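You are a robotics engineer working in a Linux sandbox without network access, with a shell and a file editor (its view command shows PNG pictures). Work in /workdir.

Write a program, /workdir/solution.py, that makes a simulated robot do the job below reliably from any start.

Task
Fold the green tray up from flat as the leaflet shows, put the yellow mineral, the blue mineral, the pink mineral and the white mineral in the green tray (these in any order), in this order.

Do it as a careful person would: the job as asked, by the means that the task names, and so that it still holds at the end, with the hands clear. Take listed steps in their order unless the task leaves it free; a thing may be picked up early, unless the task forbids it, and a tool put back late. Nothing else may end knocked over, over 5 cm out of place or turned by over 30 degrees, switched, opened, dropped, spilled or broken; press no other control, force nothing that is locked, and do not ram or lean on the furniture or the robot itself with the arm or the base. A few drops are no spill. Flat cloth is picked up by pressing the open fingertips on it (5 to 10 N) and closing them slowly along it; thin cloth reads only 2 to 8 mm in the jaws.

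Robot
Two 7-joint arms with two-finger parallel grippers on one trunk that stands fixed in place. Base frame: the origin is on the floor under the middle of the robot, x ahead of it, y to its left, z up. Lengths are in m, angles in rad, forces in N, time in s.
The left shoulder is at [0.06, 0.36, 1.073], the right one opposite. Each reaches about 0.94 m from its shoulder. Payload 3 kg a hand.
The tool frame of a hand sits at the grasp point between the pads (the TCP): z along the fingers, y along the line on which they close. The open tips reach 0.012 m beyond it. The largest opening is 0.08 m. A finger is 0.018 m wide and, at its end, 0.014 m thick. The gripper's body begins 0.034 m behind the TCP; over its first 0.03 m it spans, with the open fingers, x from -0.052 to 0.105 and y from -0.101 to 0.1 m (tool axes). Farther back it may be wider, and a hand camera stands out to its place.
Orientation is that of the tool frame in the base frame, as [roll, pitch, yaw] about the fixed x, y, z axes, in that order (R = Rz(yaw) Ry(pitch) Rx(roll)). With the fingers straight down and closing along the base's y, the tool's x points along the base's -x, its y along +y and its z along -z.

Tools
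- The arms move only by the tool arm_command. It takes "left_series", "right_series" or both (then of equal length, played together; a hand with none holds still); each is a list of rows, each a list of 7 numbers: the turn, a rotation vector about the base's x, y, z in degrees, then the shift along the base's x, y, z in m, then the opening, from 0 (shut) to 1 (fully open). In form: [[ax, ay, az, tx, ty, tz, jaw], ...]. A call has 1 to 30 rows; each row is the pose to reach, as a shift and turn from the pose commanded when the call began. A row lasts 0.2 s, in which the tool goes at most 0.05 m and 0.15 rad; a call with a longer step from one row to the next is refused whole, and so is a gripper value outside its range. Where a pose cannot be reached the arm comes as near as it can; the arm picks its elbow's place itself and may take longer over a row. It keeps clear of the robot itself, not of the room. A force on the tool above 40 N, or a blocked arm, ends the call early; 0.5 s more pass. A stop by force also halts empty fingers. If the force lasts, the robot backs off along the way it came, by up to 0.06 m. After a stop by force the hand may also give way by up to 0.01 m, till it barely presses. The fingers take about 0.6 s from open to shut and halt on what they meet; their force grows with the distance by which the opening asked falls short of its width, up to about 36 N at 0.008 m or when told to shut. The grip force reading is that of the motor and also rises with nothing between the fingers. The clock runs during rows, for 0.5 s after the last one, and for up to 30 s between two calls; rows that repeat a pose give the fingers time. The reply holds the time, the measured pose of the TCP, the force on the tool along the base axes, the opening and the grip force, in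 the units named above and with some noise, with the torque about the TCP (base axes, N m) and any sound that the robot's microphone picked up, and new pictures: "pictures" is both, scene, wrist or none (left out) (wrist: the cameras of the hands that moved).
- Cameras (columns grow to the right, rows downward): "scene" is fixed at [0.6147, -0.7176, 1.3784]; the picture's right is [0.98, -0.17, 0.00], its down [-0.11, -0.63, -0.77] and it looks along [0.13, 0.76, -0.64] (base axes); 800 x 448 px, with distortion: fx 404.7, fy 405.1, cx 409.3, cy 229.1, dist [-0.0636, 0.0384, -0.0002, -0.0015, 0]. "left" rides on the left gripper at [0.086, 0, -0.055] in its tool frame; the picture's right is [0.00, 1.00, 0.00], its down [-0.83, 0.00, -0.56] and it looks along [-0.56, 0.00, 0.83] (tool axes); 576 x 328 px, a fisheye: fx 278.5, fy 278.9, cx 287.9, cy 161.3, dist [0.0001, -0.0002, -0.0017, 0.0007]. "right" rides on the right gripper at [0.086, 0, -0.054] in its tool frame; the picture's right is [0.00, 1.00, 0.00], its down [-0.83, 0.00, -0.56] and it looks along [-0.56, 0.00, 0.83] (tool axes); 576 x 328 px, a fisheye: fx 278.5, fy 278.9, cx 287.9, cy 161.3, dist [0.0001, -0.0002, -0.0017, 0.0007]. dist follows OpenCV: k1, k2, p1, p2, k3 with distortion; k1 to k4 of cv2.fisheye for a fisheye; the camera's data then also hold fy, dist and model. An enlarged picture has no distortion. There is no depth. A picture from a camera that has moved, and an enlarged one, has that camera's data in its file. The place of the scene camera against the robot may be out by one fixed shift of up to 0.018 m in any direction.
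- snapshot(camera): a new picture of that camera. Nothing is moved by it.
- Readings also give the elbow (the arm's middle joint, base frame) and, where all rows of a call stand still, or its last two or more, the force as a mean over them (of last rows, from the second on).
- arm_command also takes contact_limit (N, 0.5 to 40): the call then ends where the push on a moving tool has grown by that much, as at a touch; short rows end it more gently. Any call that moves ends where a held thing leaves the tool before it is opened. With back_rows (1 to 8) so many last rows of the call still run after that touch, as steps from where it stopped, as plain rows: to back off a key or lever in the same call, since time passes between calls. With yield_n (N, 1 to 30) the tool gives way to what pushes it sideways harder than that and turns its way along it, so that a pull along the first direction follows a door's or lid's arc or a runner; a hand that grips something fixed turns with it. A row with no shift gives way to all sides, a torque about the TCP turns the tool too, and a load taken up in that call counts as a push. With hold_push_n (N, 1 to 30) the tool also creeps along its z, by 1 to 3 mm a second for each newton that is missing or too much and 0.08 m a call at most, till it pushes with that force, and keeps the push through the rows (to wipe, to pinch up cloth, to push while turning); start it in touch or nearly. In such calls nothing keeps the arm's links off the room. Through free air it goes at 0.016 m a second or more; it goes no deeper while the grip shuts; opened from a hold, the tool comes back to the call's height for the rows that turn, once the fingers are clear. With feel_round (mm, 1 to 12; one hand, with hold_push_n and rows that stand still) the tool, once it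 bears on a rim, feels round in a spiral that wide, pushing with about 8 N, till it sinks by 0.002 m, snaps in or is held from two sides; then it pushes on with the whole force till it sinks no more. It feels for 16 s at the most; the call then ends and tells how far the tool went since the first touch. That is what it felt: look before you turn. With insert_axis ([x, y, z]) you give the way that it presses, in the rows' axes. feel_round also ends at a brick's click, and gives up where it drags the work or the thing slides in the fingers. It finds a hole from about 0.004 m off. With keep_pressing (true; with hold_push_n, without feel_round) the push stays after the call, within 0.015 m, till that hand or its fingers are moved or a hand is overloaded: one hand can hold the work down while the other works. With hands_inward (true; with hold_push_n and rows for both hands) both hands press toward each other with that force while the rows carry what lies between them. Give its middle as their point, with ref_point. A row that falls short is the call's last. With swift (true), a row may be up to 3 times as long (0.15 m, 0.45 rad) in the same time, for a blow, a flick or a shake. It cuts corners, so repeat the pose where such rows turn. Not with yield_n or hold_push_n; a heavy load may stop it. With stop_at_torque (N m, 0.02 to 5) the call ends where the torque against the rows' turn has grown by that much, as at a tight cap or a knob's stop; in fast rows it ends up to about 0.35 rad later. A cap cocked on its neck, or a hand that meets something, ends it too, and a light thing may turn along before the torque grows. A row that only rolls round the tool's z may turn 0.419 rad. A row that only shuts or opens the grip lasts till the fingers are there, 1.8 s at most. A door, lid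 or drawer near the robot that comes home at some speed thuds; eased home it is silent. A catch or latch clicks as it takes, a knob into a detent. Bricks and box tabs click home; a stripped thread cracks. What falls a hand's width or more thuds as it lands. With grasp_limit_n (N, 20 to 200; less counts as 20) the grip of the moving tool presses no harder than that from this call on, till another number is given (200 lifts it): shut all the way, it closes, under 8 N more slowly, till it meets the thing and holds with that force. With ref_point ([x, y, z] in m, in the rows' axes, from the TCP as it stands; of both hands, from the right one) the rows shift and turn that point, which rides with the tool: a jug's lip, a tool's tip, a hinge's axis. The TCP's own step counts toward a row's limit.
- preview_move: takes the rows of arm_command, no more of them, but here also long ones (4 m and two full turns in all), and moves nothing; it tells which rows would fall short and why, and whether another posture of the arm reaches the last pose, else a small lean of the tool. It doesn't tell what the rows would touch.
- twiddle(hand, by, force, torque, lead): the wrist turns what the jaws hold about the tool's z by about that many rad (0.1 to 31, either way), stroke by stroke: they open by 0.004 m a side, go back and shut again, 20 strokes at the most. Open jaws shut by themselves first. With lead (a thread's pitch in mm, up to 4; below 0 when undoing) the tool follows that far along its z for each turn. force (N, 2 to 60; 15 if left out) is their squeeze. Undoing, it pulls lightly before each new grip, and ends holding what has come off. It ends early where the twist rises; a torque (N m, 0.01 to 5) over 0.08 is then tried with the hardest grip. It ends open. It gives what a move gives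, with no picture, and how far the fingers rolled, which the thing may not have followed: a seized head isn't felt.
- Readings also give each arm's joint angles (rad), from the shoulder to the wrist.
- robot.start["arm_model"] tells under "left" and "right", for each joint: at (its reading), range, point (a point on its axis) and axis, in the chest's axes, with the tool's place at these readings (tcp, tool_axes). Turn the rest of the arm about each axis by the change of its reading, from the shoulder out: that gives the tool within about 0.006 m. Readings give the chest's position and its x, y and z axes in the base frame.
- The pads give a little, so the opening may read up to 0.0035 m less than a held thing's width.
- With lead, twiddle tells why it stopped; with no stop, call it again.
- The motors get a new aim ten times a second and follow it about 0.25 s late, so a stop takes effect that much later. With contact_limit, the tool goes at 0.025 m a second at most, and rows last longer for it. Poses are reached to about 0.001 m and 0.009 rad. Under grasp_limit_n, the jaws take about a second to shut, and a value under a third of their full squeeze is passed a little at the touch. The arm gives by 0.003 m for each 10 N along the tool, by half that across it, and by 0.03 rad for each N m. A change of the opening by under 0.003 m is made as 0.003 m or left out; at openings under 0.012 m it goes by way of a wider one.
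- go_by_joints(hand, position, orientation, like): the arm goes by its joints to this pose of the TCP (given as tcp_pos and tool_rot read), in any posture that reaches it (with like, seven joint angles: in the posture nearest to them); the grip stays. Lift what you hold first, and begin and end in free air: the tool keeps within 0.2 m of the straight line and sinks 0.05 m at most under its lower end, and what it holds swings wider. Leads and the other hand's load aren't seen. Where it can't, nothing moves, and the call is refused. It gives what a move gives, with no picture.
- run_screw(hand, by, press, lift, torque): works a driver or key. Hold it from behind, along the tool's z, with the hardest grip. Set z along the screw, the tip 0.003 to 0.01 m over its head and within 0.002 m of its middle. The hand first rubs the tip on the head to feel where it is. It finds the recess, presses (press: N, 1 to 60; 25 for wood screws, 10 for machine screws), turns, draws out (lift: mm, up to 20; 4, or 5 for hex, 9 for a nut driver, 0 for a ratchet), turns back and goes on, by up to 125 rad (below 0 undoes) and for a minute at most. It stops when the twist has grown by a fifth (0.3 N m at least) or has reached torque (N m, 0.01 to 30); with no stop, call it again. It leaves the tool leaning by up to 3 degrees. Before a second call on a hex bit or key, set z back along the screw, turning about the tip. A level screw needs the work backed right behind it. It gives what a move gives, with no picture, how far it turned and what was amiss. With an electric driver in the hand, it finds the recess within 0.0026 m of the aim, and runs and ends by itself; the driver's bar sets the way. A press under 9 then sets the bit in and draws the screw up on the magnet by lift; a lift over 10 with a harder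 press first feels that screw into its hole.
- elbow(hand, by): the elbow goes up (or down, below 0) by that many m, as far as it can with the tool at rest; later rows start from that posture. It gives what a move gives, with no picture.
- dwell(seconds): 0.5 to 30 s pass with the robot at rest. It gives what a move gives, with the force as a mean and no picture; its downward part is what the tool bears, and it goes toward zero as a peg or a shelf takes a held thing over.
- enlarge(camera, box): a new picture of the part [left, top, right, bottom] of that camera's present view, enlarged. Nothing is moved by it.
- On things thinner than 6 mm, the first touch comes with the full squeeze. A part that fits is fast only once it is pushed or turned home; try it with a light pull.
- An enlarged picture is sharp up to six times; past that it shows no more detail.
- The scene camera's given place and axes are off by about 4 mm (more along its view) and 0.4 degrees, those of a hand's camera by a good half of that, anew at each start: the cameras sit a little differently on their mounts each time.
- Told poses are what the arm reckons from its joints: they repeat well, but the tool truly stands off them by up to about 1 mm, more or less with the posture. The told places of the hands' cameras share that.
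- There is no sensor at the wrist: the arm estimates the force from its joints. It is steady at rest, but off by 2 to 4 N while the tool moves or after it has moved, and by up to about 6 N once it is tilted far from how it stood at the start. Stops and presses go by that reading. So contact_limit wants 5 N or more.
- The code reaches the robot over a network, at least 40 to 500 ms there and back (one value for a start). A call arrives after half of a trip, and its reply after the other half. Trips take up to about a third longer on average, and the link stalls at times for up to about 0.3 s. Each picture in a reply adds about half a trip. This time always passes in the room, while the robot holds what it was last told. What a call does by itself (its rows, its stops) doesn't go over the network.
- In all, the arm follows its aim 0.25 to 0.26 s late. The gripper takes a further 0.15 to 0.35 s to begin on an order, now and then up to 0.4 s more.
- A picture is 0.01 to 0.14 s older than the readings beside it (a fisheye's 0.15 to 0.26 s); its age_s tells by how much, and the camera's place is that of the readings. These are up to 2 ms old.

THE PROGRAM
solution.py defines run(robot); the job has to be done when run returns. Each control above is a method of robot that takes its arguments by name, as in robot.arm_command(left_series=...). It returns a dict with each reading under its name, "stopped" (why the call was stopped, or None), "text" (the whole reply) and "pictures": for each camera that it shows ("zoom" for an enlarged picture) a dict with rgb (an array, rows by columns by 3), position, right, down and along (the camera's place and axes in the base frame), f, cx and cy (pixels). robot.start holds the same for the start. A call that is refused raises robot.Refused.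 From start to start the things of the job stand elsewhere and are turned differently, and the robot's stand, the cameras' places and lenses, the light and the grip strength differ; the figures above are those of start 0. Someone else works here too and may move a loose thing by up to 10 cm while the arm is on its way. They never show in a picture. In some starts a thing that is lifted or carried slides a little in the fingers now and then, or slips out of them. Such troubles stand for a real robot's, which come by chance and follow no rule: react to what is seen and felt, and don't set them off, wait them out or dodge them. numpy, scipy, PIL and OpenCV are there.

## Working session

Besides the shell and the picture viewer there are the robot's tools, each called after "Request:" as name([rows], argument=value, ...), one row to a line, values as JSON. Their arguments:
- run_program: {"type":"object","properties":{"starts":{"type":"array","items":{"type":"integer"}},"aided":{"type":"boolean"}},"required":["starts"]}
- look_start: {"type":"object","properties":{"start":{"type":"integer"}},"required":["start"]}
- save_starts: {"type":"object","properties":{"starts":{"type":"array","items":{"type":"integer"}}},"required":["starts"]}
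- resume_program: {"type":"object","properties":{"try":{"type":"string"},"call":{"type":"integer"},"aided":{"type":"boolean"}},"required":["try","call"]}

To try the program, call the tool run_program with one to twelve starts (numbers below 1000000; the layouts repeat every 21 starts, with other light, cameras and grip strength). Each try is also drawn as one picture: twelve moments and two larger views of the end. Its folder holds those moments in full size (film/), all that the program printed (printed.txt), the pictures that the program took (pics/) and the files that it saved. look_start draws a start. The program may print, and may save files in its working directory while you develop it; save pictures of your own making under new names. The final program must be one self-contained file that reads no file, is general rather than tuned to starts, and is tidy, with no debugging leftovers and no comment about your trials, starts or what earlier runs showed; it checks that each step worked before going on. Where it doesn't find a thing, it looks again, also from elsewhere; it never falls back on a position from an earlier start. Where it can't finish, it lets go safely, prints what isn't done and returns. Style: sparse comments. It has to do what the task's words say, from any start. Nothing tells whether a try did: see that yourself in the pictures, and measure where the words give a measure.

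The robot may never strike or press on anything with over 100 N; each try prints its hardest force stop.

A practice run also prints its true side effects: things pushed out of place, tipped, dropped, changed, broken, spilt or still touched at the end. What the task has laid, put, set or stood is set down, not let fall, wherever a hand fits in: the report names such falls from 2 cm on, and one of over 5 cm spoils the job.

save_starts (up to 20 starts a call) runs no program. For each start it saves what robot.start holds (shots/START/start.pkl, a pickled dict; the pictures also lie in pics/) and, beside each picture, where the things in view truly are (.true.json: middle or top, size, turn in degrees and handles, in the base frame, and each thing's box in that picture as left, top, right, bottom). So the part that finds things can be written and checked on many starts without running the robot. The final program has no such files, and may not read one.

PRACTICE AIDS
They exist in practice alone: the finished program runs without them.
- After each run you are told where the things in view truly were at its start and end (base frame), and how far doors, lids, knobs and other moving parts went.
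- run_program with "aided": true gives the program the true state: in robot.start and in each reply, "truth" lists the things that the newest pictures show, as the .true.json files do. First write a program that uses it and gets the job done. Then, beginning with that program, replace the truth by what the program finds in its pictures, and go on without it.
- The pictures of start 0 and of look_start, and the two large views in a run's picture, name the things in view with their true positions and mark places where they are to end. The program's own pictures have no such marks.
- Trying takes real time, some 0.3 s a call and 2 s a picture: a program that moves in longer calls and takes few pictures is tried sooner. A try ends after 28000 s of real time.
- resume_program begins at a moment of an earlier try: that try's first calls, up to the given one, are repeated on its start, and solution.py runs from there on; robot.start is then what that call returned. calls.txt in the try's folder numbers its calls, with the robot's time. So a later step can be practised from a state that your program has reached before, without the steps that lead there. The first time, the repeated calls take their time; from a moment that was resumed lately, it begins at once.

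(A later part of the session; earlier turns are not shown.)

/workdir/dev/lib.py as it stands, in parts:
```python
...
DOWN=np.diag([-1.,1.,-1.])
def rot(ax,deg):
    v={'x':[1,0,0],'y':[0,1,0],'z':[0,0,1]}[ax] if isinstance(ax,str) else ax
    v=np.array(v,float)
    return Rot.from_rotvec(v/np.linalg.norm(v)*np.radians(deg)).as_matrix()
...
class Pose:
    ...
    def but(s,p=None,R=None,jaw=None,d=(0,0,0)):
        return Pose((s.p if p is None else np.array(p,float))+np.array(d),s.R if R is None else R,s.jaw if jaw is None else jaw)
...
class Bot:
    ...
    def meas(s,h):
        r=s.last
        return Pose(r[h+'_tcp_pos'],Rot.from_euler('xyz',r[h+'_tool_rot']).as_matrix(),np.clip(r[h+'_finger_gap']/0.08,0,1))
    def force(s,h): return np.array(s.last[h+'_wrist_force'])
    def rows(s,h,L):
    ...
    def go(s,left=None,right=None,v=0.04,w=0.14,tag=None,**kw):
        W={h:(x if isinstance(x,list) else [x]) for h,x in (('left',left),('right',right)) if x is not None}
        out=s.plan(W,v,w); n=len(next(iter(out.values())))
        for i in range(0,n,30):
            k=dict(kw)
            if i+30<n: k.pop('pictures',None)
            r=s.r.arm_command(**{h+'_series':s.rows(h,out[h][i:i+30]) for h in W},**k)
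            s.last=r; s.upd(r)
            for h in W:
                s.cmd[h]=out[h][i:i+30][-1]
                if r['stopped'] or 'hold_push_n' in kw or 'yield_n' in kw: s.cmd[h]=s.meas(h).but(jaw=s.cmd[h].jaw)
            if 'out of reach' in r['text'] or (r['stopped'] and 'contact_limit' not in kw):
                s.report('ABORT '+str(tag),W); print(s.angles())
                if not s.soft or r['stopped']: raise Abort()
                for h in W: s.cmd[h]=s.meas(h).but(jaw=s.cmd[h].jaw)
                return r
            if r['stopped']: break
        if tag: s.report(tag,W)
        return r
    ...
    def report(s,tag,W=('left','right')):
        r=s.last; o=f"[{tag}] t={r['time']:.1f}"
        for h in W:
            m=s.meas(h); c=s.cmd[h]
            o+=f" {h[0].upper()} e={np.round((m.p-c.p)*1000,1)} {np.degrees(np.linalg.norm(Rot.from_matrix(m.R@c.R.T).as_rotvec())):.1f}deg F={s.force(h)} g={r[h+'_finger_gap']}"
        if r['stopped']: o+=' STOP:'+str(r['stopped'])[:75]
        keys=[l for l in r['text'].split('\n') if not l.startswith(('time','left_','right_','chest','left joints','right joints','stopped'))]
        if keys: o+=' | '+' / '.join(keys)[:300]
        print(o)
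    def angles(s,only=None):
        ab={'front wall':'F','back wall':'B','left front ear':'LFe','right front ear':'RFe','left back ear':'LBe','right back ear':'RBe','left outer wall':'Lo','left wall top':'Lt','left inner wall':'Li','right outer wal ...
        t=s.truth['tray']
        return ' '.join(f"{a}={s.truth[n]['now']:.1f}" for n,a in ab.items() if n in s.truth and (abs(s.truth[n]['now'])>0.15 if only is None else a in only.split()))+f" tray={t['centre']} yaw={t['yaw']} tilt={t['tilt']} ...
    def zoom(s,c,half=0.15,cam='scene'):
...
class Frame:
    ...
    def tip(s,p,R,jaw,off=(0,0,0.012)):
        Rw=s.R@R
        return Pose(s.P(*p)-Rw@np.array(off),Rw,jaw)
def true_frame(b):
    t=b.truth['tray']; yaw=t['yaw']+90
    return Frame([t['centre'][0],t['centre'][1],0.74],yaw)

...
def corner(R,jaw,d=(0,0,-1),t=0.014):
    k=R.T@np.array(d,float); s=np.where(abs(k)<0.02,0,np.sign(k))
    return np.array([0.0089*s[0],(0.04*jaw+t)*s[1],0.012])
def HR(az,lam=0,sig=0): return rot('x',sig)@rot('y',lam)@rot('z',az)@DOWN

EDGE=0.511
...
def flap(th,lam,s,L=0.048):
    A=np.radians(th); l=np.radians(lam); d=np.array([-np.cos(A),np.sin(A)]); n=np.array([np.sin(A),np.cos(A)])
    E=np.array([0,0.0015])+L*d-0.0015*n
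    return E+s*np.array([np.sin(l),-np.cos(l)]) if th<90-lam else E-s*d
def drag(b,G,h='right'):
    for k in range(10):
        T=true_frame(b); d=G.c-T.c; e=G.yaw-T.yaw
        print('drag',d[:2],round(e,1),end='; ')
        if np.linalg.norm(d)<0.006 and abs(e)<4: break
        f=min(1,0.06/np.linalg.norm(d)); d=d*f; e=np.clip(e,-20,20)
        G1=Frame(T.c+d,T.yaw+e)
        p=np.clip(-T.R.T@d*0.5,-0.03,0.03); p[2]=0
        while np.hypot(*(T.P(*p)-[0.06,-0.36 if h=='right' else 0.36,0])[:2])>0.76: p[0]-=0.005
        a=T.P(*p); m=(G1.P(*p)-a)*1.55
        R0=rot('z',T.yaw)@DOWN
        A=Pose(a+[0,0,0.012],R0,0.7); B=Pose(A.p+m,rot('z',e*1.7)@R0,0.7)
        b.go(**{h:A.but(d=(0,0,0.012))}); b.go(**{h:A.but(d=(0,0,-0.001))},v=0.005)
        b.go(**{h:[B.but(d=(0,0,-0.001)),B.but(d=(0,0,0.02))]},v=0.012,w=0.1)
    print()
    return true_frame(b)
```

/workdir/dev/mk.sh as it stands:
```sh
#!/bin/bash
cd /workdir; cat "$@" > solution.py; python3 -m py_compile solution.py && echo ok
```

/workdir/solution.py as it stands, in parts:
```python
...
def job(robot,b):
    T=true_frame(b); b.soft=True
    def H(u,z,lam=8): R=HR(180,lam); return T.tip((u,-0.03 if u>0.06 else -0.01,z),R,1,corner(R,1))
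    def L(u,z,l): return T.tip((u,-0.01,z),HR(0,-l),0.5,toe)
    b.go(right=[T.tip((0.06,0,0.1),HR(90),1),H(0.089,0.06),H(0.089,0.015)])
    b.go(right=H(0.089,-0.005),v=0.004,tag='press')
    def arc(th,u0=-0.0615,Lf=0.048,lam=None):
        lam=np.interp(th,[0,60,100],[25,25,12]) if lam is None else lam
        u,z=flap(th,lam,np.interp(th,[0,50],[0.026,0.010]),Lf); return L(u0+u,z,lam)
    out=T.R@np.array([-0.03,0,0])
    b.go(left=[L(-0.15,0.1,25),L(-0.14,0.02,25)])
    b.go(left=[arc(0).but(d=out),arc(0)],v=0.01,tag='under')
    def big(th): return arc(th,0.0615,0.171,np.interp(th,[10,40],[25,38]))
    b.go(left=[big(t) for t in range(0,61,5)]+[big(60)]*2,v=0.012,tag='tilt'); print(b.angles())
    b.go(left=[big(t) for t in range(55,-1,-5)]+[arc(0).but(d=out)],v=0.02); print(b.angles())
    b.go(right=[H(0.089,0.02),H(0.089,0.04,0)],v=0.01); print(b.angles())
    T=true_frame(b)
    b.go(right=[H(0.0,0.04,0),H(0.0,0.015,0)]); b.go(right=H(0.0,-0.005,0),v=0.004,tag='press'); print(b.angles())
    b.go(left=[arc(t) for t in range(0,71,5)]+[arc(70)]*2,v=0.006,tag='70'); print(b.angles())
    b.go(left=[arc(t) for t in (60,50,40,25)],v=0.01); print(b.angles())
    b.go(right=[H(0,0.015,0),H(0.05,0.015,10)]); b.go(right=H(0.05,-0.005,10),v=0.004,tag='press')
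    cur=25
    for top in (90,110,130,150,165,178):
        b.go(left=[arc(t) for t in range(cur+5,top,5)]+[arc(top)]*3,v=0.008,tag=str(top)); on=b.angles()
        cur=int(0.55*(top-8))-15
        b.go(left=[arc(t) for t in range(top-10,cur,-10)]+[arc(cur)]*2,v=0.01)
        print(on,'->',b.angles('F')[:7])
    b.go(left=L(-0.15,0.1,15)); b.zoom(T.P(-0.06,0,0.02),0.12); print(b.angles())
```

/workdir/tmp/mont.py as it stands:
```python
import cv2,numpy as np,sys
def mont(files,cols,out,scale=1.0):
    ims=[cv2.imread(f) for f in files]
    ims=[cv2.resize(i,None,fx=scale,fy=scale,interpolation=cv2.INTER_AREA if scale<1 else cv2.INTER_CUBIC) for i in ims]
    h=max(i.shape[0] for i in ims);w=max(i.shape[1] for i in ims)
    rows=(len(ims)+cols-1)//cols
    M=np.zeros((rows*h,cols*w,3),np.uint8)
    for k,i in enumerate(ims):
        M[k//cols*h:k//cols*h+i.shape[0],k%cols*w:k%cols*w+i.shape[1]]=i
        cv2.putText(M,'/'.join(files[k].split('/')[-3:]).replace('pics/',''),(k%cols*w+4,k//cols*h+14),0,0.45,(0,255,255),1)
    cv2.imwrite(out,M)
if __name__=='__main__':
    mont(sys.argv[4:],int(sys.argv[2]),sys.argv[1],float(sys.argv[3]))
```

View /workdir/tmp/m1.png

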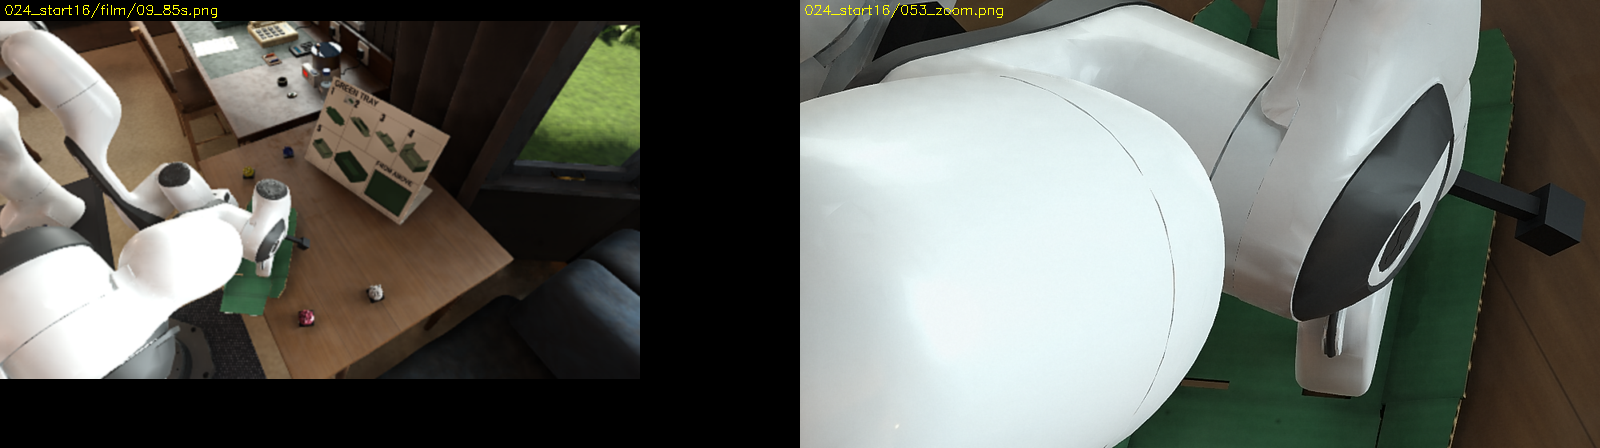

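```bash
cd /workdir; grep -n " 5[0-7]\." runs/024_start16/calls.txt; cat > dev/e1.py <<'E'
def job(robot,b):
    T=true_frame(b); print(b.angles())
    def P(side,th,push=True,du=0,dz=0):
        lam=np.interp(th,[65,95,125],[0,14,25]); s=np.interp(th,[45,90,150],[0.011,0.014,0.014])
        u,z=flap(th,lam,s); A=np.radians(th)
        pre=np.interp(th,[25,50],[0,0.0035])*push
        u+=pre*(1 if th<90 else np.sin(A))-du; z+=dz+(pre*np.cos(A) if th>90 else 0)
        return T.tip((side*(0.0615-u),0,z),HR(0 if side<0 else 180,side*lam),0.7,toe)
    def both(L): return dict(left=[P(-1,*a) for a in L],right=[P(1,*a) for a in L])
    b.go(right=b.cmd['right'].but(d=(0,0,0.05)),left=P(-1,20,0,0.02,0.02))
    b.go(**both([(20,0,0.012,0.04),(20,0,0.012,0.006)])); b.go(**both([(20,0,0.008,0),(20,0)]),v=0.006)
    cur=20
    for top in (60,90,110,130,145,160):
        b.go(**both([(t,) for t in range(cur+5,top,5)]+[(top,)]*3),v=0.008,tag=str(top)); on=b.angles()
        if top>=130:
            cur=int(0.72*top-16)-15
            b.go(**both([(t,0) for t in range(top-10,cur,-10)]+[(cur,0,0.004)]*2),v=0.01)
            print(on,'->',b.angles('F B'))
        else: cur=top; print(on)
    b.go(**both([(cur,0,0.02,0.08)]),pictures='wrist')
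E
sh dev/mk.sh dev/lib.py dev/e1.py
```

```text
20:20 51.9 s arm_command
21:21 53.9 s arm_command
22:22 55.4 s arm_command
23:23 57.1 s arm_command
ok
```

Request:
resume_program(try="024_start16", call=21, aided=true)

```text
start 16: the program ran to its end; ended at 75 s after 10 calls; force stops 1, the hardest at 44 N; side effects: sp tray front is still touched; sp tray back is still touched; picture: runs/025_start16/film.png
truly, at the start (base frame, m): green tray middle [0.737, -0.031, 0.741], turned -95.0 degrees; yellow mineral middle [0.653, 0.224, 0.758], turned -118.0 degrees; green tray inside top [0.741, -0.031, 0.743], turned -95.0 degrees; blue mineral middle [0.816, 0.25, 0.759], turned -109.0 degrees; pink mineral middle [0.602, -0.316, 0.759], turned -114.0 degrees; white mineral middle [0.791, -0.348, 0.759], turned -101.0 degrees; green tray right front ear middle [0.642, -0.14, 0.741], turned to 0.0 degrees (shut 90.0, open 0.0); green tray left inner wall middle [0.752, 0.141, 0.741], turned to 0.0 degrees (shut 90.0, open 0.0); green tray left front ear middle [0.663, 0.093, 0.741], turned to 0.0 degrees (shut 90.0, open 0.0); green tray left wall top middle [0.749, 0.114, 0.741], turned to 0.0 degrees (shut 90.0, open 0.0); green tray left outer wall middle [0.747, 0.086, 0.741], turned to 0.0 degrees (shut 90.0, open 0.0); green tray right inner wall middle [0.722, -0.202, 0.741], turned to 0.0 degrees (shut 90.0, open 0.0); green tray right wall top middle [0.724, -0.175, 0.741], turned to 0.0 degrees (shut 90.0, open 0.0); green tray right outer wall middle [0.726, -0.148, 0.741], turned to 0.0 degrees (shut 90.0, open 0.0); green tray front wall middle [0.651, -0.023, 0.741], turned to 0.0 degrees (shut 90.0, open 0.0); green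 tray left back ear middle [0.831, 0.079, 0.741], turned to 0.0 degrees (shut 90.0, open 0.0)
truly, at the end (base frame, m): green tray middle [0.541, -0.044, 0.741], turned -124.0 degrees; yellow mineral middle [0.653, 0.224, 0.758], turned -118.0 degrees; green tray inside top [0.544, -0.046, 0.743], turned -124.0 degrees; blue mineral middle [0.816, 0.25, 0.759], turned -109.0 degrees; pink mineral middle [0.602, -0.316, 0.759], turned -114.0 degrees; white mineral middle [0.791, -0.348, 0.759], turned -101.0 degrees; green tray back wall middle [0.6, -0.084, 0.763], turned to 64.5 degrees (shut 90.0, open 0.0); green tray front wall middle [0.506, -0.021, 0.755], turned to 146.6 degrees (shut 90.0, open 0.0); green tray right front ear middle [0.437, -0.112, 0.763], turned to -23.4 degrees (shut 90.0, open 0.0); green tray right back ear middle [0.535, -0.181, 0.762], turned to 0.1 degrees (shut 90.0, open 0.0); green tray left front ear middle [0.564, 0.078, 0.763], turned to -23.4 degrees (shut 90.0, open 0.0); green tray left back ear middle [0.665, 0.013, 0.762], turned to 0.0 degrees (shut 90.0, open 0.0); green tray right outer wall middle [0.475, -0.142, 0.742], turned to 0.4 degrees (shut 90.0, open 0.0); green tray left outer wall middle [0.606, 0.054, 0.742], turned to 0.0 degrees (shut 90.0, open 0.0); green tray right wall top middle [0.46, -0.164, 0.742], turned to 0.2 degrees (shut 90.0, open 0.0); green tray left wall top middle [0.621, 0.076, 0.742], turned to -0.0 degrees (shut 90.0, open 0.0)
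truly, parts that move: green tray right front ear turns from 90 (shut) to 0 (open) degrees: 0 at the start, -23.4 to 0 on the way, -23.4 at the end; green tray left inner wall turns from 90 (shut) to 0 (open) degrees: 0 at the start, 0 to 0 on the way, 0 at the end; green tray left front ear turns from 90 (shut) to 0 (open) degrees: 0 at the start, -23.4 to 0 on the way, -23.4 at the end; green tray left wall top turns from 90 (shut) to 0 (open) degrees: 0 at the start, 0 to 0 on the way, -0 at the end; green tray left outer wall turns from 90 (shut) to 0 (open) degrees: 0 at the start, -0.6 to 1.6 on the way, 0 at the end; green tray right inner wall turns from 90 (shut) to 0 (open) degrees: 0 at the start, 0 to 0 on the way, -0 at the end; green tray right wall top turns from 90 (shut) to 0 (open) degrees: 0 at the start, 0 to 0.2 on the way, 0.2 at the end; green tray right outer wall turns from 90 (shut) to 0 (open) degrees: 0 at the start, -0.7 to 2 on the way, 0.4 at the end
F=30.9 B=20.3 Lo=0.9 Ro=0.9 tray=[0.565, -0.061, 0.741] yaw=-124.0 tilt=0
[60] t=61.8 L e=[-0.9 -0.  -0.4] 0.3deg F=[-5.2  2.1 -0.2] g=0.0561 R e=[-0.5 -1.  -7.1] 0.3deg F=[ 6.6 -1.5  1. ] g=0.0561
F=72.1 B=54.0 Lo=0.8 Ro=0.8 tray=[0.559, -0.057, 0.741] yaw=-124.0 tilt=0
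[90] t=64.1 L e=[-0.1  0.2  0.3] 0.4deg F=[-4.7  3.   2.5] g=0.0559 R e=[ 0.2 -1.1 -4.7] 0.2deg F=[ 3.4 -0.8  4.6] g=0.0561
F=111.6 B=76.6 Lo=0.7 Ro=0.7 tray=[0.556, -0.056, 0.741] yaw=-124.0 tilt=0
[110] t=66.1 L e=[-1.2  0.8  0.7] 0.2deg F=[-5.3  4.4  2.8] g=0.0559 R e=[ 0.4 -2.4 -7.3] 0.1deg F=[ 5.5 -1.4  1. ] g=0.0559
F=138.4 B=62.8 LFe=-4.0 RFe=-4.0 Lo=-0.6 Ro=-0.7 tray=[0.554, -0.054, 0.752] yaw=-124.0 tilt=10
[130] t=68.0 L e=[-5.1  2.   2.8] 0.2deg F=[-18.7  13.5  11.4] g=0.0559 R e=[ 8.1 -9.5 -6. ] 1.3deg F=[ 20.1 -10.9  -3. ] g=0.0559
F=146.5 B=61.0 LFe=-19.2 RFe=-19.2 Ro=-0.7 tray=[0.554, -0.056, 0.75] yaw=-125.0 tilt=8 -> F=79.7 B=38.2 tray=[0.552, -0.052, 0.742] yaw=-124.0 tilt=0
[ABORT 145] t=74.8 L e=[0. 0. 0.] 0.0deg F=[-4.4  3.8  6.1] g=0.0559 R e=[0. 0. 0.] 0.0deg F=[ 4.2 -1.9 -1.2] g=0.0559 STOP:stopped in row 18 (left hand): the force on the tool passed its limit at 44 | stops so far: 1, the hardest at 44 N
F=146.6 B=64.2 LFe=-23.3 RFe=-23.3 Ro=0.4 Rt=0.2 tray=[0.541, -0.044, 0.742] yaw=-124.0 tilt=0
```

```bash
cd /workdir; python3 - <<'E'
s=open('dev/lib.py').read()
s=s.replace("    def force(s,h)","    def sync(s,*H):\n        for h in H: s.cmd[h]=s.meas(h).but(jaw=s.cmd[h].jaw)\n    def force(s,h)")
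s=s.replace("        print('drag',d[:2],round(e,1),end='; ')\n","")
s=s.replace("    print()\n    return true_frame(b)","    return true_frame(b)")
s=s.replace("""f" tray={t['centre']} yaw={t['yaw']} tilt={t['tilt']}\"""","""f" @{t['centre'][0]},{t['centre'][1]} {t['yaw']+90:.0f} t{t['tilt']}\"""")
s=s.replace("""            o+=f" {h[0].upper()} e={np.round((m.p-c.p)*1000,1)} {np.degrees(np.linalg.norm(Rot.from_matrix(m.R@c.R.T).as_rotvec())):.1f}deg F={s.force(h)} g={r[h+'_finger_gap']}\"""",
"""            Q=s.T.R.T if hasattr(s,'T') else np.eye(3)
            o+=f" {h[0].upper()} e={'%.1f,%.1f,%.1f'%tuple(Q@(m.p-c.p)*1000)} F={'%.0f,%.0f,%.0f'%tuple(Q@s.force(h))} g={r[h+'_finger_gap']*1000:.1f}\"""")
s=s.replace("o+=' | '+' / '.join(keys)[:300]","o+=' | '+' / '.join(keys).replace('hand out of reach, approached as far as the arm can','')[:200]")
s=s.replace("        print(o)\n","        print(o,'|',s.angles())\n").replace("s.report('ABORT '+str(tag),W); print(s.angles())","s.report('ABORT '+str(tag),W)")
s=s.replace("abs(s.truth[n]['now'])>0.15","abs(s.truth[n]['now'])>1.2")
s=s.replace("""    return Frame([t['centre'][0],t['centre'][1],0.74],yaw)""","""    b.T=Frame([t['centre'][0],t['centre'][1],0.74],yaw); return b.T""")
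open('dev/lib.py','w').write(s)
E
cat > dev/e1.py <<'E'
def job(robot,b):
    b.go(left=Pose((0.45,0.25,0.92),DOWN,1),right=Pose((0.68,-0.05,0.88),DOWN,1))
    T=drag(b,Frame([EDGE+0.05,-0.03,0.74],-45))
    def H(side,u,z,lam,v=-0.005): R=HR(0 if side<0 else 180,side*lam); return T.tip((u,v,z),R,0.7,corner(R,0.7))
    def L(side,u,z,l): return T.tip((u,-0.015 if side<0 else -0.005,z),HR(0 if side<0 else 180,side*l),0.25,toe)
    def arc(side,th,lam,u0=0.0615,Lf=0.048):
        u,z=flap(th,lam,np.interp(th,[0,50],[0.026,0.011]) if side<0 else 0.011,Lf); return L(side,side*(u0-u),z,lam)
    b.go(right=[T.tip((0.06,0,0.1),HR(90),1),H(1,0.089,0.06,8,-0.03),H(1,0.089,0.015,8,-0.03)])
    b.go(right=H(1,0.089,-0.005,8,-0.03),v=0.004)
    out=T.R@np.array([-0.03,0,0])
    b.go(left=[L(-1,-0.15,0.1,25),L(-1,-0.14,0.02,25)])
    b.go(left=[arc(-1,0,25).but(d=out),arc(-1,0,25)],v=0.01)
    def big(th): return arc(-1,th,np.interp(th,[10,40],[25,35]),-0.0615,0.171)
    b.go(left=[big(t) for t in range(0,71,5)]+[big(70)]*2,v=0.012,tag='tilt'); robot.dwell(seconds=5)
    b.go(left=[big(t) for t in range(65,-1,-5)]+[big(0).but(d=out)],v=0.02)
    b.go(right=[H(1,0.089,0.02,8,-0.03),H(1,0.06,0.05,0)],v=0.01,tag='rel')
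    T=true_frame(b)
    b.go(right=[H(1,0.019,0.04,8),H(1,0.019,0.015,8)]); b.go(right=H(1,0.019,-0.007,8),v=0.004,tag='press')
    cur=0
    def F(t): return arc(-1,t,25)
    for top,wait in ((135,0),(135,0),(135,10),(135,30),(135,30)):
        b.go(left=[F(t) for t in range(cur,top,5)]+[F(top)],v=0.008,tag=f'{top},{wait}')
        if wait: robot.dwell(seconds=wait)
        cur=55
        b.go(left=[F(t) for t in range(top-10,cur,-10)]+[F(cur)]*2,v=0.01); print('->',b.angles())
    T=true_frame(b)
    b.go(left=F(55).but(d=(0,0,0.05)),right=H(1,0.019,0.06,0))
    def Bk(t): return arc(1,t,np.interp(t,[30,90],[3,25]))
    b.go(left=H(-1,-0.019,0.06,5),right=Bk(25).but(d=-out/2+[0,0,0.05]))
    b.go(left=H(-1,-0.019,0.015,5),right=Bk(25).but(d=-out/2+[0,0,0.005]))
    b.go(left=H(-1,-0.019,-0.007,5),right=Bk(25).but(d=-out/5),v=0.004,tag='press')
    b.go(right=[Bk(t) for t in range(25,136,5)],v=0.008,tag='B'); robot.dwell(seconds=30)
    b.go(right=[Bk(t) for t in range(125,54,-10)],v=0.01); print('->',b.angles())
    b.go(left=H(-1,-0.019,0.1,5),right=Bk(55).but(d=(0,0,0.1)),tag='end',pictures='wrist')
E
sh dev/mk.sh dev/lib.py dev/e1.py
```

```text
ok
```

Request:
run_program(starts=[16], aided=true)

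```text
start 16: the program ran to its end; ended at 39 s after 16 calls; force stops 0; side effects: sp tray front is still touched; sp tray back is still touched; picture: runs/026_start16/film.png
truly, at the start (base frame, m): green tray middle [0.737, -0.031, 0.741], turned -95.0 degrees; yellow mineral middle [0.653, 0.224, 0.758], turned -118.0 degrees; green tray inside top [0.741, -0.031, 0.743], turned -95.0 degrees; blue mineral middle [0.816, 0.25, 0.759], turned -109.0 degrees; pink mineral middle [0.602, -0.316, 0.759], turned -114.0 degrees; white mineral middle [0.791, -0.348, 0.759], turned -101.0 degrees; green tray right front ear middle [0.642, -0.14, 0.741], turned to 0.0 degrees (shut 90.0, open 0.0); green tray left inner wall middle [0.752, 0.141, 0.741], turned to 0.0 degrees (shut 90.0, open 0.0); green tray left front ear middle [0.663, 0.093, 0.741], turned to 0.0 degrees (shut 90.0, open 0.0); green tray left wall top middle [0.749, 0.114, 0.741], turned to 0.0 degrees (shut 90.0, open 0.0); green tray left outer wall middle [0.747, 0.086, 0.741], turned to 0.0 degrees (shut 90.0, open 0.0); green tray right inner wall middle [0.722, -0.202, 0.741], turned to 0.0 degrees (shut 90.0, open 0.0); green tray right wall top middle [0.724, -0.175, 0.741], turned to 0.0 degrees (shut 90.0, open 0.0); green tray right outer wall middle [0.726, -0.148, 0.741], turned to 0.0 degrees (shut 90.0, open 0.0); green tray front wall middle [0.651, -0.023, 0.741], turned to 0.0 degrees (shut 90.0, open 0.0); green tray left back ear middle [0.831, 0.079, 0.741], turned to 0.0 degrees (shut 90.0, open 0.0)
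truly, at the end (base frame, m): green tray middle [0.585, -0.051, 0.798], turned -132.0 degrees; yellow mineral middle [0.653, 0.224, 0.758], turned -118.0 degrees; green tray inside top [0.587, -0.053, 0.795], turned -132.0 degrees; blue mineral middle [0.816, 0.25, 0.759], turned -109.0 degrees; pink mineral middle [0.602, -0.316, 0.759], turned -114.0 degrees; white mineral middle [0.791, -0.348, 0.759], turned -101.0 degrees; green tray front wall middle [0.559, -0.028, 0.876], turned to 3.9 degrees (shut 90.0, open 0.0); green tray back wall middle [0.622, -0.085, 0.742], turned to 64.4 degrees (shut 90.0, open 0.0); green tray right back ear middle [0.543, -0.17, 0.742], turned to 0.1 degrees (shut 90.0, open 0.0); green tray right front ear middle [0.481, -0.115, 0.874], turned to 0.0 degrees (shut 90.0, open 0.0); green tray right outer wall middle [0.506, -0.138, 0.798], turned to 0.4 degrees (shut 90.0, open 0.0); green tray right wall top middle [0.488, -0.159, 0.798], turned to 0.0 degrees (shut 90.0, open 0.0); green tray left front ear middle [0.638, 0.059, 0.874], turned to 0.0 degrees (shut 90.0, open 0.0); green tray left back ear middle [0.7, 0.003, 0.742], turned to 0.1 degrees (shut 90.0, open 0.0); green tray right inner wall middle [0.47, -0.179, 0.798], turned to 0.0 degrees (shut 90.0, open 0.0); green tray left outer wall middle [0.664, 0.036, 0.798], turned to 0.1 degrees (shut 90.0, open 0.0)
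truly, parts that move: green tray right front ear turns from 90 (shut) to 0 (open) degrees: 0 at the start, 0 to 0 on the way, 0 at the end; green tray left inner wall turns from 90 (shut) to 0 (open) degrees: 0 at the start, 0 to 0 on the way, -0 at the end; green tray left front ear turns from 90 (shut) to 0 (open) degrees: 0 at the start, 0 to 0 on the way, 0 at the end; green tray left wall top turns from 90 (shut) to 0 (open) degrees: 0 at the start, 0 to 0 on the way, 0 at the end; green tray left outer wall turns from 90 (shut) to 0 (open) degrees: 0 at the start, 0 to 0.1 on the way, 0.1 at the end; green tray right inner wall turns from 90 (shut) to 0 (open) degrees: 0 at the start, 0 to 0 on the way, 0 at the end; green tray right wall top turns from 90 (shut) to 0 (open) degrees: 0 at the start, 0 to 0 on the way, 0 at the end; green tray right outer wall turns from 90 (shut) to 0 (open) degrees: 0 at the start, 0 to 0.4 on the way, 0.4 at the end
[ABORT tilt] t=38.6 L e=-10.4,-0.3,-4.3 F=-3,-0,1 g=19.6 | left : row 28 (row 28: the arm would meet the other arm; short by 0.004 m and 0.0 rad) | F=3.9 B=64.3 @0.585,-0.051 -42 t65
```

```bash
cd /workdir; head -13 runs/026_start16/calls.txt | tr '\n' ';'; python3 - <<'E'
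s=open('dev/e1.py').read()
s=s.replace("""    b.go(left=Pose((0.45,0.25,0.92),DOWN,1),right=Pose((0.68,-0.05,0.88),DOWN,1))
    T=drag(b,Frame([EDGE+0.05,-0.03,0.74],-45))
""","    T=true_frame(b)\n").replace("[10,40],[25,35]","[10,45],[25,42]").replace("range(0,71,5)]+[big(70)]*2","range(0,61,5)]+[big(62)]*2").replace("range(65,-1,-5)","range(55,-1,-5)")
open('dev/e1.py','w').write(s)
E
sh dev/mk.sh dev/lib.py dev/e1.py
```

```text
1 2.8 s arm_command;2 5.1 s arm_command;3 6.4 s arm_command;4 9.2 s arm_command;5 10.5 s arm_command;6 11.8 s arm_command;7 14.8 s arm_command;8 16.1 s arm_command;9 17.4 s arm_command;10 19.3 s arm_command;11 25.4 s arm_command;12 27.2 s arm_command;13 29.9 s arm_command;ok
```

Request:
resume_program(try="026_start16", call=10, aided=true)

```text
start 16: the program ran to its end; ended at 211 s after 32 calls; force stops 0; side effects: none; picture: runs/027_start16/film.png
truly, at the start (base frame, m): green tray middle [0.737, -0.031, 0.741], turned -95.0 degrees; yellow mineral middle [0.653, 0.224, 0.758], turned -118.0 degrees; green tray inside top [0.741, -0.031, 0.743], turned -95.0 degrees; blue mineral middle [0.816, 0.25, 0.759], turned -109.0 degrees; pink mineral middle [0.602, -0.316, 0.759], turned -114.0 degrees; white mineral middle [0.791, -0.348, 0.759], turned -101.0 degrees; green tray right front ear middle [0.642, -0.14, 0.741], turned to 0.0 degrees (shut 90.0, open 0.0); green tray left inner wall middle [0.752, 0.141, 0.741], turned to 0.0 degrees (shut 90.0, open 0.0); green tray left front ear middle [0.663, 0.093, 0.741], turned to 0.0 degrees (shut 90.0, open 0.0); green tray left wall top middle [0.749, 0.114, 0.741], turned to 0.0 degrees (shut 90.0, open 0.0); green tray left outer wall middle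 [0.747, 0.086, 0.741], turned to 0.0 degrees (shut 90.0, open 0.0); green tray right inner wall middle [0.722, -0.202, 0.741], turned to 0.0 degrees (shut 90.0, open 0.0); green tray right wall top middle [0.724, -0.175, 0.741], turned to 0.0 degrees (shut 90.0, open 0.0); green tray right outer wall middle [0.726, -0.148, 0.741], turned to 0.0 degrees (shut 90.0, open 0.0); green tray front wall middle [0.651, -0.023, 0.741], turned to 0.0 degrees (shut 90.0, open 0.0); green tray left back ear middle [0.831, 0.079, 0.741], turned to 0.0 degrees (shut 90.0, open 0.0)
truly, at the end (base frame, m): green tray middle [0.561, -0.031, 0.741], turned -131.0 degrees; yellow mineral middle [0.653, 0.224, 0.758], turned -118.0 degrees; green tray inside top [0.564, -0.034, 0.743], turned -131.0 degrees; blue mineral middle [0.816, 0.25, 0.759], turned -109.0 degrees; pink mineral middle [0.602, -0.316, 0.759], turned -114.0 degrees; white mineral middle [0.791, -0.348, 0.759], turned -101.0 degrees; green tray front wall middle [0.509, 0.014, 0.765], turned to 73.6 degrees (shut 90.0, open 0.0); green tray back wall middle [0.612, -0.076, 0.765], turned to 74.2 degrees (shut 90.0, open 0.0); green tray right front ear middle [0.433, -0.075, 0.763], turned to -0.0 degrees (shut 90.0, open 0.0); green tray right outer wall middle [0.484, -0.12, 0.742], turned to 0.5 degrees (shut 90.0, open 0.0); green tray left front ear middle [0.586, 0.102, 0.763], turned to -0.0 degrees (shut 90.0, open 0.0); green tray right back ear middle [0.535, -0.163, 0.763], turned to 0.1 degrees (shut 90.0, open 0.0); green tray left outer wall middle [0.638, 0.058, 0.742], turned to 0.5 degrees (shut 90.0, open 0.0); green tray left back ear middle [0.689, 0.013, 0.763], turned to 0.1 degrees (shut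 90.0, open 0.0); green tray right wall top middle [0.466, -0.14, 0.742], turned to -0.0 degrees (shut 90.0, open 0.0); green tray left wall top middle [0.656, 0.078, 0.742], turned to -0.0 degrees (shut 90.0, open 0.0)
truly, parts that move: green tray right front ear turns from 90 (shut) to 0 (open) degrees: 0 at the start, 0 to 0 on the way, -0 at the end; green tray left inner wall turns from 90 (shut) to 0 (open) degrees: 0 at the start, 0 to 0 on the way, -0 at the end; green tray left front ear turns from 90 (shut) to 0 (open) degrees: 0 at the start, 0 to 0 on the way, -0 at the end; green tray left wall top turns from 90 (shut) to 0 (open) degrees: 0 at the start, 0 to 0 on the way, -0 at the end; green tray left outer wall turns from 90 (shut) to 0 (open) degrees: 0 at the start, 0 to 2 on the way, 0.5 at the end; green tray right inner wall turns from 90 (shut) to 0 (open) degrees: 0 at the start, 0 to 0 on the way, 0 at the end; green tray right wall top turns from 90 (shut) to 0 (open) degrees: 0 at the start, 0 to 0 on the way, -0 at the end; green tray right outer wall turns from 90 (shut) to 0 (open) degrees: 0 at the start, 0 to 2.4 on the way, 0.5 at the end
[tilt] t=38.9 L e=-1.0,-0.5,0.3 F=-2,0,0 g=20.2 | F=3.8 B=60.1 @0.582,-0.048 -42 t61
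[rel] t=50.5 R e=-0.0,0.6,-0.5 F=0,-0,-2 g=55.1 | B=25.0 @0.558,-0.029 -41 t0
[press] t=53.8 R e=-0.6,1.0,10.0 F=-2,-5,25 g=55.3 | B=25.0 @0.558,-0.029 -41 t0
[135,0] t=61.4 L e=-2.6,-0.6,4.9 F=-12,1,8 g=20.2 | F=125.4 B=25.1 @0.56,-0.03 -41 t0
-> F=65.9 B=25.1 @0.56,-0.03 -41 t0
[135,0] t=68.9 L e=-3.4,0.1,4.1 F=-13,2,9 g=20.2 | F=125.0 B=25.1 @0.56,-0.03 -41 t0
-> F=68.4 B=25.1 @0.56,-0.03 -41 t0
[135,10] t=75.5 L e=-3.7,-0.1,4.2 F=-14,0,10 g=20.4 | F=124.6 B=25.1 @0.56,-0.03 -41 t0
-> F=73.4 B=25.1 @0.56,-0.03 -41 t0
[135,30] t=92.9 L e=-3.4,-0.1,3.9 F=-16,-1,11 g=20.4 | F=124.5 B=25.1 @0.56,-0.03 -41 t0
-> F=73.6 B=25.1 @0.561,-0.03 -41 t0
[135,30] t=130.3 L e=-3.7,-0.1,3.4 F=-12,0,8 g=20.2 | F=123.5 B=25.1 @0.561,-0.03 -41 t0
-> F=73.6 B=25.1 @0.561,-0.03 -41 t0
[press] t=170.6 L e=0.5,-0.1,9.5 F=-6,-2,19 g=56.3 R e=-0.2,-0.6,-0.8 F=0,1,1 g=19.6 | F=73.6 B=25.1 @0.561,-0.031 -41 t0
[B] t=175.9 R e=5.8,0.6,5.0 F=12,1,10 g=19.6 | F=73.6 B=125.0 @0.561,-0.031 -41 t0
-> F=73.6 B=74.2 @0.561,-0.031 -41 t0
[end] t=210.7 L e=-1.3,0.3,-0.7 F=-1,-1,-1 g=56.3 R e=0.3,-0.7,-0.8 F=-1,2,0 g=19.6 | F=73.6 B=74.2 @0.561,-0.031 -41 t0
```

```bash
cd /workdir; cat > dev/st.py <<'E'
def hand(side): return 'left' if side<0 else 'right'
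def lean(az,lam): return rot('z',az)@rot('y',-lam)@DOWN
def stand(T,u,v,z,az,lam,jaw): R=lean(az,lam); return T.tip((u,v,z),R,jaw,corner(R,jaw))
def finger(T,u,v,z,az,lam,jaw=0.1): return T.tip((u,v,z),lean(az,lam),jaw,toe)
def hold(b,h,P,depth=0.010,via=()):
    b.go(**{h:[*via,P.but(d=(0,0,0.06)),P.but(d=(0,0,0.012))]}); b.go(**{h:P.but(d=(0,0,-depth))},v=0.004)
def walls(b):
    T=true_frame(b); V=-0.04
    def arc(side,th,lam,u0=0.0615,Lf=0.048):
        u,z=flap(th,lam,np.interp(th,[0,50],[0.026,0.011]) if side<0 else 0.011,Lf); return finger(T,side*(u0-u),V,z,0 if side<0 else 180,lam)
    hold(b,'right',stand(T,0.089,V,0.003,180,8,0.7),0.008,[T.tip((0.06,0,0.1),HR(90),1)])
    out=T.R@np.array([-0.03,0,0])
    b.go(left=[finger(T,-0.15,V,0.1,0,25),finger(T,-0.14,V,0.02,0,25)])
    b.go(left=[arc(-1,0,25).but(d=out),arc(-1,0,25)],v=0.01)
    def big(th): return arc(-1,th,np.interp(th,[10,45],[25,42]),-0.0615,0.171)
    b.go(left=[big(t) for t in range(0,56,5)]+[big(58)]*2,v=0.012,tag='tilt'); b.r.dwell(seconds=8)
    b.go(left=[big(t) for t in range(55,-1,-5)]+[big(0).but(d=out)],v=0.02)
    b.go(right=[stand(T,0.089,V,0.02,180,8,0.7),stand(T,0.06,V,0.05,180,0,0.7)],v=0.01)
    T=true_frame(b)
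    hold(b,'right',stand(T,0.022,V,0.003,180,8,0.7))
    b.go(left=[arc(-1,t,25) for t in range(0,151,5)],v=0.008,tag='F'); b.r.dwell(seconds=10)
    b.go(left=[arc(-1,t,25) for t in range(140,59,-10)],v=0.01)
    T=true_frame(b)
    b.go(left=arc(-1,60,25).but(d=(0,0,0.05)),right=stand(T,0.022,V,0.06,180,0,0.7))
    def Bk(t): return arc(1,t,np.interp(t,[30,90],[3,25]))
    b.go(right=Bk(25).but(d=-out/2+[0,0,0.05]))
    hold(b,'left',stand(T,-0.02,V,0.003,0,5,0.7))
    b.go(right=Bk(25).but(d=-out/2+[0,0,0.005])); b.go(right=Bk(25).but(d=-out/5),v=0.004)
    b.go(right=[Bk(t) for t in range(25,151,5)],v=0.008,tag='B'); b.r.dwell(seconds=10)
    b.go(right=[Bk(t) for t in range(140,59,-10)],v=0.01)
    b.go(left=stand(T,-0.02,V,0.1,0,5,0.7),right=Bk(60).but(d=(0,0,0.1)),tag='walls')
def ears(b,sv,thw=82):
    T=true_frame(b); w,h=('left','right') if sv>0 else ('right','left'); az=-90*sv
    b.go(**{w:finger(T,0,sv*0.16,0.13,az,12,0),h:stand(T,0,-sv*0.12,0.13,-az,0,0.85)})
    hold(b,h,stand(T,0,-sv*0.045,0.003,-az,0,0.85),0.009)
    for su in (-1,1):
        A=np.radians(thw); d=np.array([su*np.cos(A),0,np.sin(A)]); n=np.array([-su*np.sin(A),0,np.cos(A)]); y=np.array([0,sv,0])
        def at(phi,gap=0,z=0.026):
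            p=np.radians(phi); e=np.cos(p)*y+np.sin(p)*n; m=np.sin(p)*y-np.cos(p)*n
            c=np.array([su*0.0615,sv*0.0896,0])+0.03*d+0.034*e+m*(0.0015+0.013*abs(m[0])+0.0089*abs(m[1])+gap)
            return T.tip((c[0],c[1],z),lean(az,12),0)
        b.go(**{w:[at(0,0.012,0.09),at(0,0.012)]})
        b.go(**{w:[at(p) for p in range(0,156,5)]},v=0.008,tag='ear'); b.r.dwell(seconds=10)
        b.go(**{w:[at(p) for p in range(140,59,-20)]+[at(60,0,0.09)]},v=0.015)
    b.go(**{h:stand(T,0,-sv*0.045,0.1,-az,0,0.85)},tag='ears')
E
cat > dev/e1.py <<'E'
def job(robot,b):
    b.go(left=Pose((0.45,0.25,0.92),DOWN,1),right=Pose((0.68,-0.05,0.88),DOWN,1))
    drag(b,Frame([EDGE+0.07,-0.015,0.74],-48))
    walls(b); ears(b,-1); ears(b,1)
    T=true_frame(b)
    b.go(left=finger(T,0,0.2,0.2,-90,12,1),right=finger(T,0,-0.2,0.2,90,12,1),pictures='both')
E
sh dev/mk.sh dev/lib.py dev/st.py dev/e1.py
```

```text
ok
```

Request:
run_program(starts=[16], aided=true)

```text
start 16: the program ran to its end; ended at 141 s after 57 calls; force stops 0; side effects: sp tray is still touched; picture: runs/028_start16/film.png
truly, at the start (base frame, m): green tray middle [0.737, -0.031, 0.741], turned -95.0 degrees; yellow mineral middle [0.653, 0.224, 0.758], turned -118.0 degrees; green tray inside top [0.741, -0.031, 0.743], turned -95.0 degrees; blue mineral middle [0.816, 0.25, 0.759], turned -109.0 degrees; pink mineral middle [0.602, -0.316, 0.759], turned -114.0 degrees; white mineral middle [0.791, -0.348, 0.759], turned -101.0 degrees; green tray right front ear middle [0.642, -0.14, 0.741], turned to 0.0 degrees (shut 90.0, open 0.0); green tray left inner wall middle [0.752, 0.141, 0.741], turned to 0.0 degrees (shut 90.0, open 0.0); green tray left front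 ear middle [0.663, 0.093, 0.741], turned to 0.0 degrees (shut 90.0, open 0.0); green tray left wall top middle [0.749, 0.114, 0.741], turned to 0.0 degrees (shut 90.0, open 0.0); green tray left outer wall middle [0.747, 0.086, 0.741], turned to 0.0 degrees (shut 90.0, open 0.0); green tray right inner wall middle [0.722, -0.202, 0.741], turned to 0.0 degrees (shut 90.0, open 0.0); green tray right wall top middle [0.724, -0.175, 0.741], turned to 0.0 degrees (shut 90.0, open 0.0); green tray right outer wall middle [0.726, -0.148, 0.741], turned to 0.0 degrees (shut 90.0, open 0.0); green tray front wall middle [0.651, -0.023, 0.741], turned to 0.0 degrees (shut 90.0, open 0.0); green tray left back ear middle [0.831, 0.079, 0.741], turned to 0.0 degrees (shut 90.0, open 0.0)
truly, at the end (base frame, m): green tray middle [0.586, -0.016, 0.741], turned -135.0 degrees; yellow mineral middle [0.653, 0.224, 0.758], turned -118.0 degrees; green tray inside top [0.589, -0.019, 0.743], turned -135.0 degrees; blue mineral middle [0.816, 0.25, 0.759], turned -109.0 degrees; pink mineral middle [0.602, -0.316, 0.759], turned -114.0 degrees; white mineral middle [0.791, -0.348, 0.759], turned -101.0 degrees; green tray left outer wall middle [0.669, 0.067, 0.742], turned to 0.2 degrees (shut 90.0, open 0.0); green tray front wall middle [0.54, 0.03, 0.765], turned to 79.7 degrees (shut 90.0, open 0.0); green tray back wall middle [0.634, -0.064, 0.765], turned to 74.7 degrees (shut 90.0, open 0.0); green tray right front ear middle [0.457, -0.052, 0.764], turned to -0.7 degrees (shut 90.0, open 0.0); green tray left front ear middle [0.622, 0.113, 0.764], turned to -0.7 degrees (shut 90.0, open 0.0); green tray left back ear middle [0.717, 0.019, 0.763], turned to 0.1 degrees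 (shut 90.0, open 0.0); green tray left wall top middle [0.689, 0.086, 0.742], turned to -0.0 degrees (shut 90.0, open 0.0); green tray left inner wall middle [0.708, 0.105, 0.742], turned to -0.0 degrees (shut 90.0, open 0.0); green tray right wall top middle [0.484, -0.119, 0.742], turned to -0.0 degrees (shut 90.0, open 0.0); green tray right outer wall middle [0.503, -0.099, 0.742], turned to 0.2 degrees (shut 90.0, open 0.0)
truly, parts that move: green tray right front ear turns from 90 (shut) to 0 (open) degrees: 0 at the start, -0.7 to 0 on the way, -0.7 at the end; green tray left inner wall turns from 90 (shut) to 0 (open) degrees: 0 at the start, 0 to 0 on the way, -0 at the end; green tray left front ear turns from 90 (shut) to 0 (open) degrees: 0 at the start, -0.7 to 0 on the way, -0.7 at the end; green tray left wall top turns from 90 (shut) to 0 (open) degrees: 0 at the start, 0 to 0 on the way, -0 at the end; green tray left outer wall turns from 90 (shut) to 0 (open) degrees: 0 at the start, 0 to 1.5 on the way, 0.2 at the end; green tray right inner wall turns from 90 (shut) to 0 (open) degrees: 0 at the start, 0 to 0 on the way, -0 at the end; green tray right wall top turns from 90 (shut) to 0 (open) degrees: 0 at the start, 0 to 0 on the way, -0 at the end; green tray right outer wall turns from 90 (shut) to 0 (open) degrees: 0 at the start, 0 to 2 on the way, 0.2 at the end
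[tilt] t=62.4 L e=-0.5,0.5,-0.6 F=-2,-0,-2 g=8.2 | F=3.9 B=56.1 @0.602,-0.033 -45 t57
[F] t=88.5 L e=-2.7,0.0,8.5 F=-20,-0,15 g=8.2 | F=134.3 B=23.6 @0.585,-0.016 -45 t0
[B] t=116.6 R e=9.8,0.8,12.1 F=18,-4,24 g=7.5 | F=79.7 B=126.3 @0.586,-0.016 -45 t0
[walls] t=131.9 L e=0.3,0.1,-0.1 F=0,-1,-1 g=55.4 R e=-0.3,-0.0,-0.0 F=-0,0,-1 g=7.1 | F=79.7 B=74.8 @0.585,-0.016 -45 t0
[ABORT None] t=140.6 R e=26.9,-13.3,75.5 F=-1,-1,1 g=0.0 | right : row 3 (row 3: the arm would meet the other arm; short by 0.032 m and 0.0 rad) | F=79.7 B=74.7 @0.586,-0.016 -45 t0
```

```bash
cd /workdir; ls runs/028_start16/film; awk '{printf "%s:%s ",$1,$2}' runs/028_start16/calls.txt; python3 tmp/mont.py tmp/m1.png 2 1 runs/028_start16/film/08*.png runs/028_start16/pics/1*scene.png 2>/dev/null || ls runs/028_start16/pics
```

```text
00_0s.png
01_11s.png
02_22s.png
03_27s.png
04_39s.png
05_56s.png
06_71s.png
07_87s.png
08_106s.png
09_117s.png
10_136s.png
11_141s.png
1:2.8 2:5.1 3:6.4 4:9.2 5:10.6 6:12.0 7:14.9 8:16.0 9:17.4 10:19.1 11:20.2 12:21.6 13:23.2 14:24.4 15:25.7 16:27.2 17:28.4 18:29.7 19:31.2 20:32.2 21:33.5 22:35.0 23:36.0 24:37.3 25:38.9 26:39.8 27:41.1 28:42.6 29:49.1 30:50.8 31:53.6 32:55.9 33:62.4 34:71.1 35:74.6 36:76.8 37:78.3 38:80.2 39:87.0 40:88.5 41:99.2 42:101.8 43:103.0 44:104.4 45:106.3 46:108.2 47:109.3 48:110.7 49:116.6 50:127.3 51:129.9 52:131.9 53:135.6 54:137.3 55:139.2 56:140.6 57:140.8 000_left.json
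000_left.png
000_right.json
000_right.png
000_scene.json
000_scene.png
075_scene.json
075_scene.png
```

```bash
cd /workdir; python3 - <<'E'
import cv2,numpy as np
a=cv2.imread('runs/028_start16/film/09_117s.png'); b=cv2.imread('runs/028_start16/pics/075_scene.png'); print(a.shape,b.shape)
a=cv2.resize(a[110:300,170:370],None,fx=3,fy=3,interpolation=cv2.INTER_CUBIC); b=cv2.resize(b[140:368,210:460],(625,570),interpolation=cv2.INTER_CUBIC)
cv2.imwrite('tmp/m1.png',np.hstack([a,b]))
E
```

```text
(400, 640, 3) (448, 800, 3)
```

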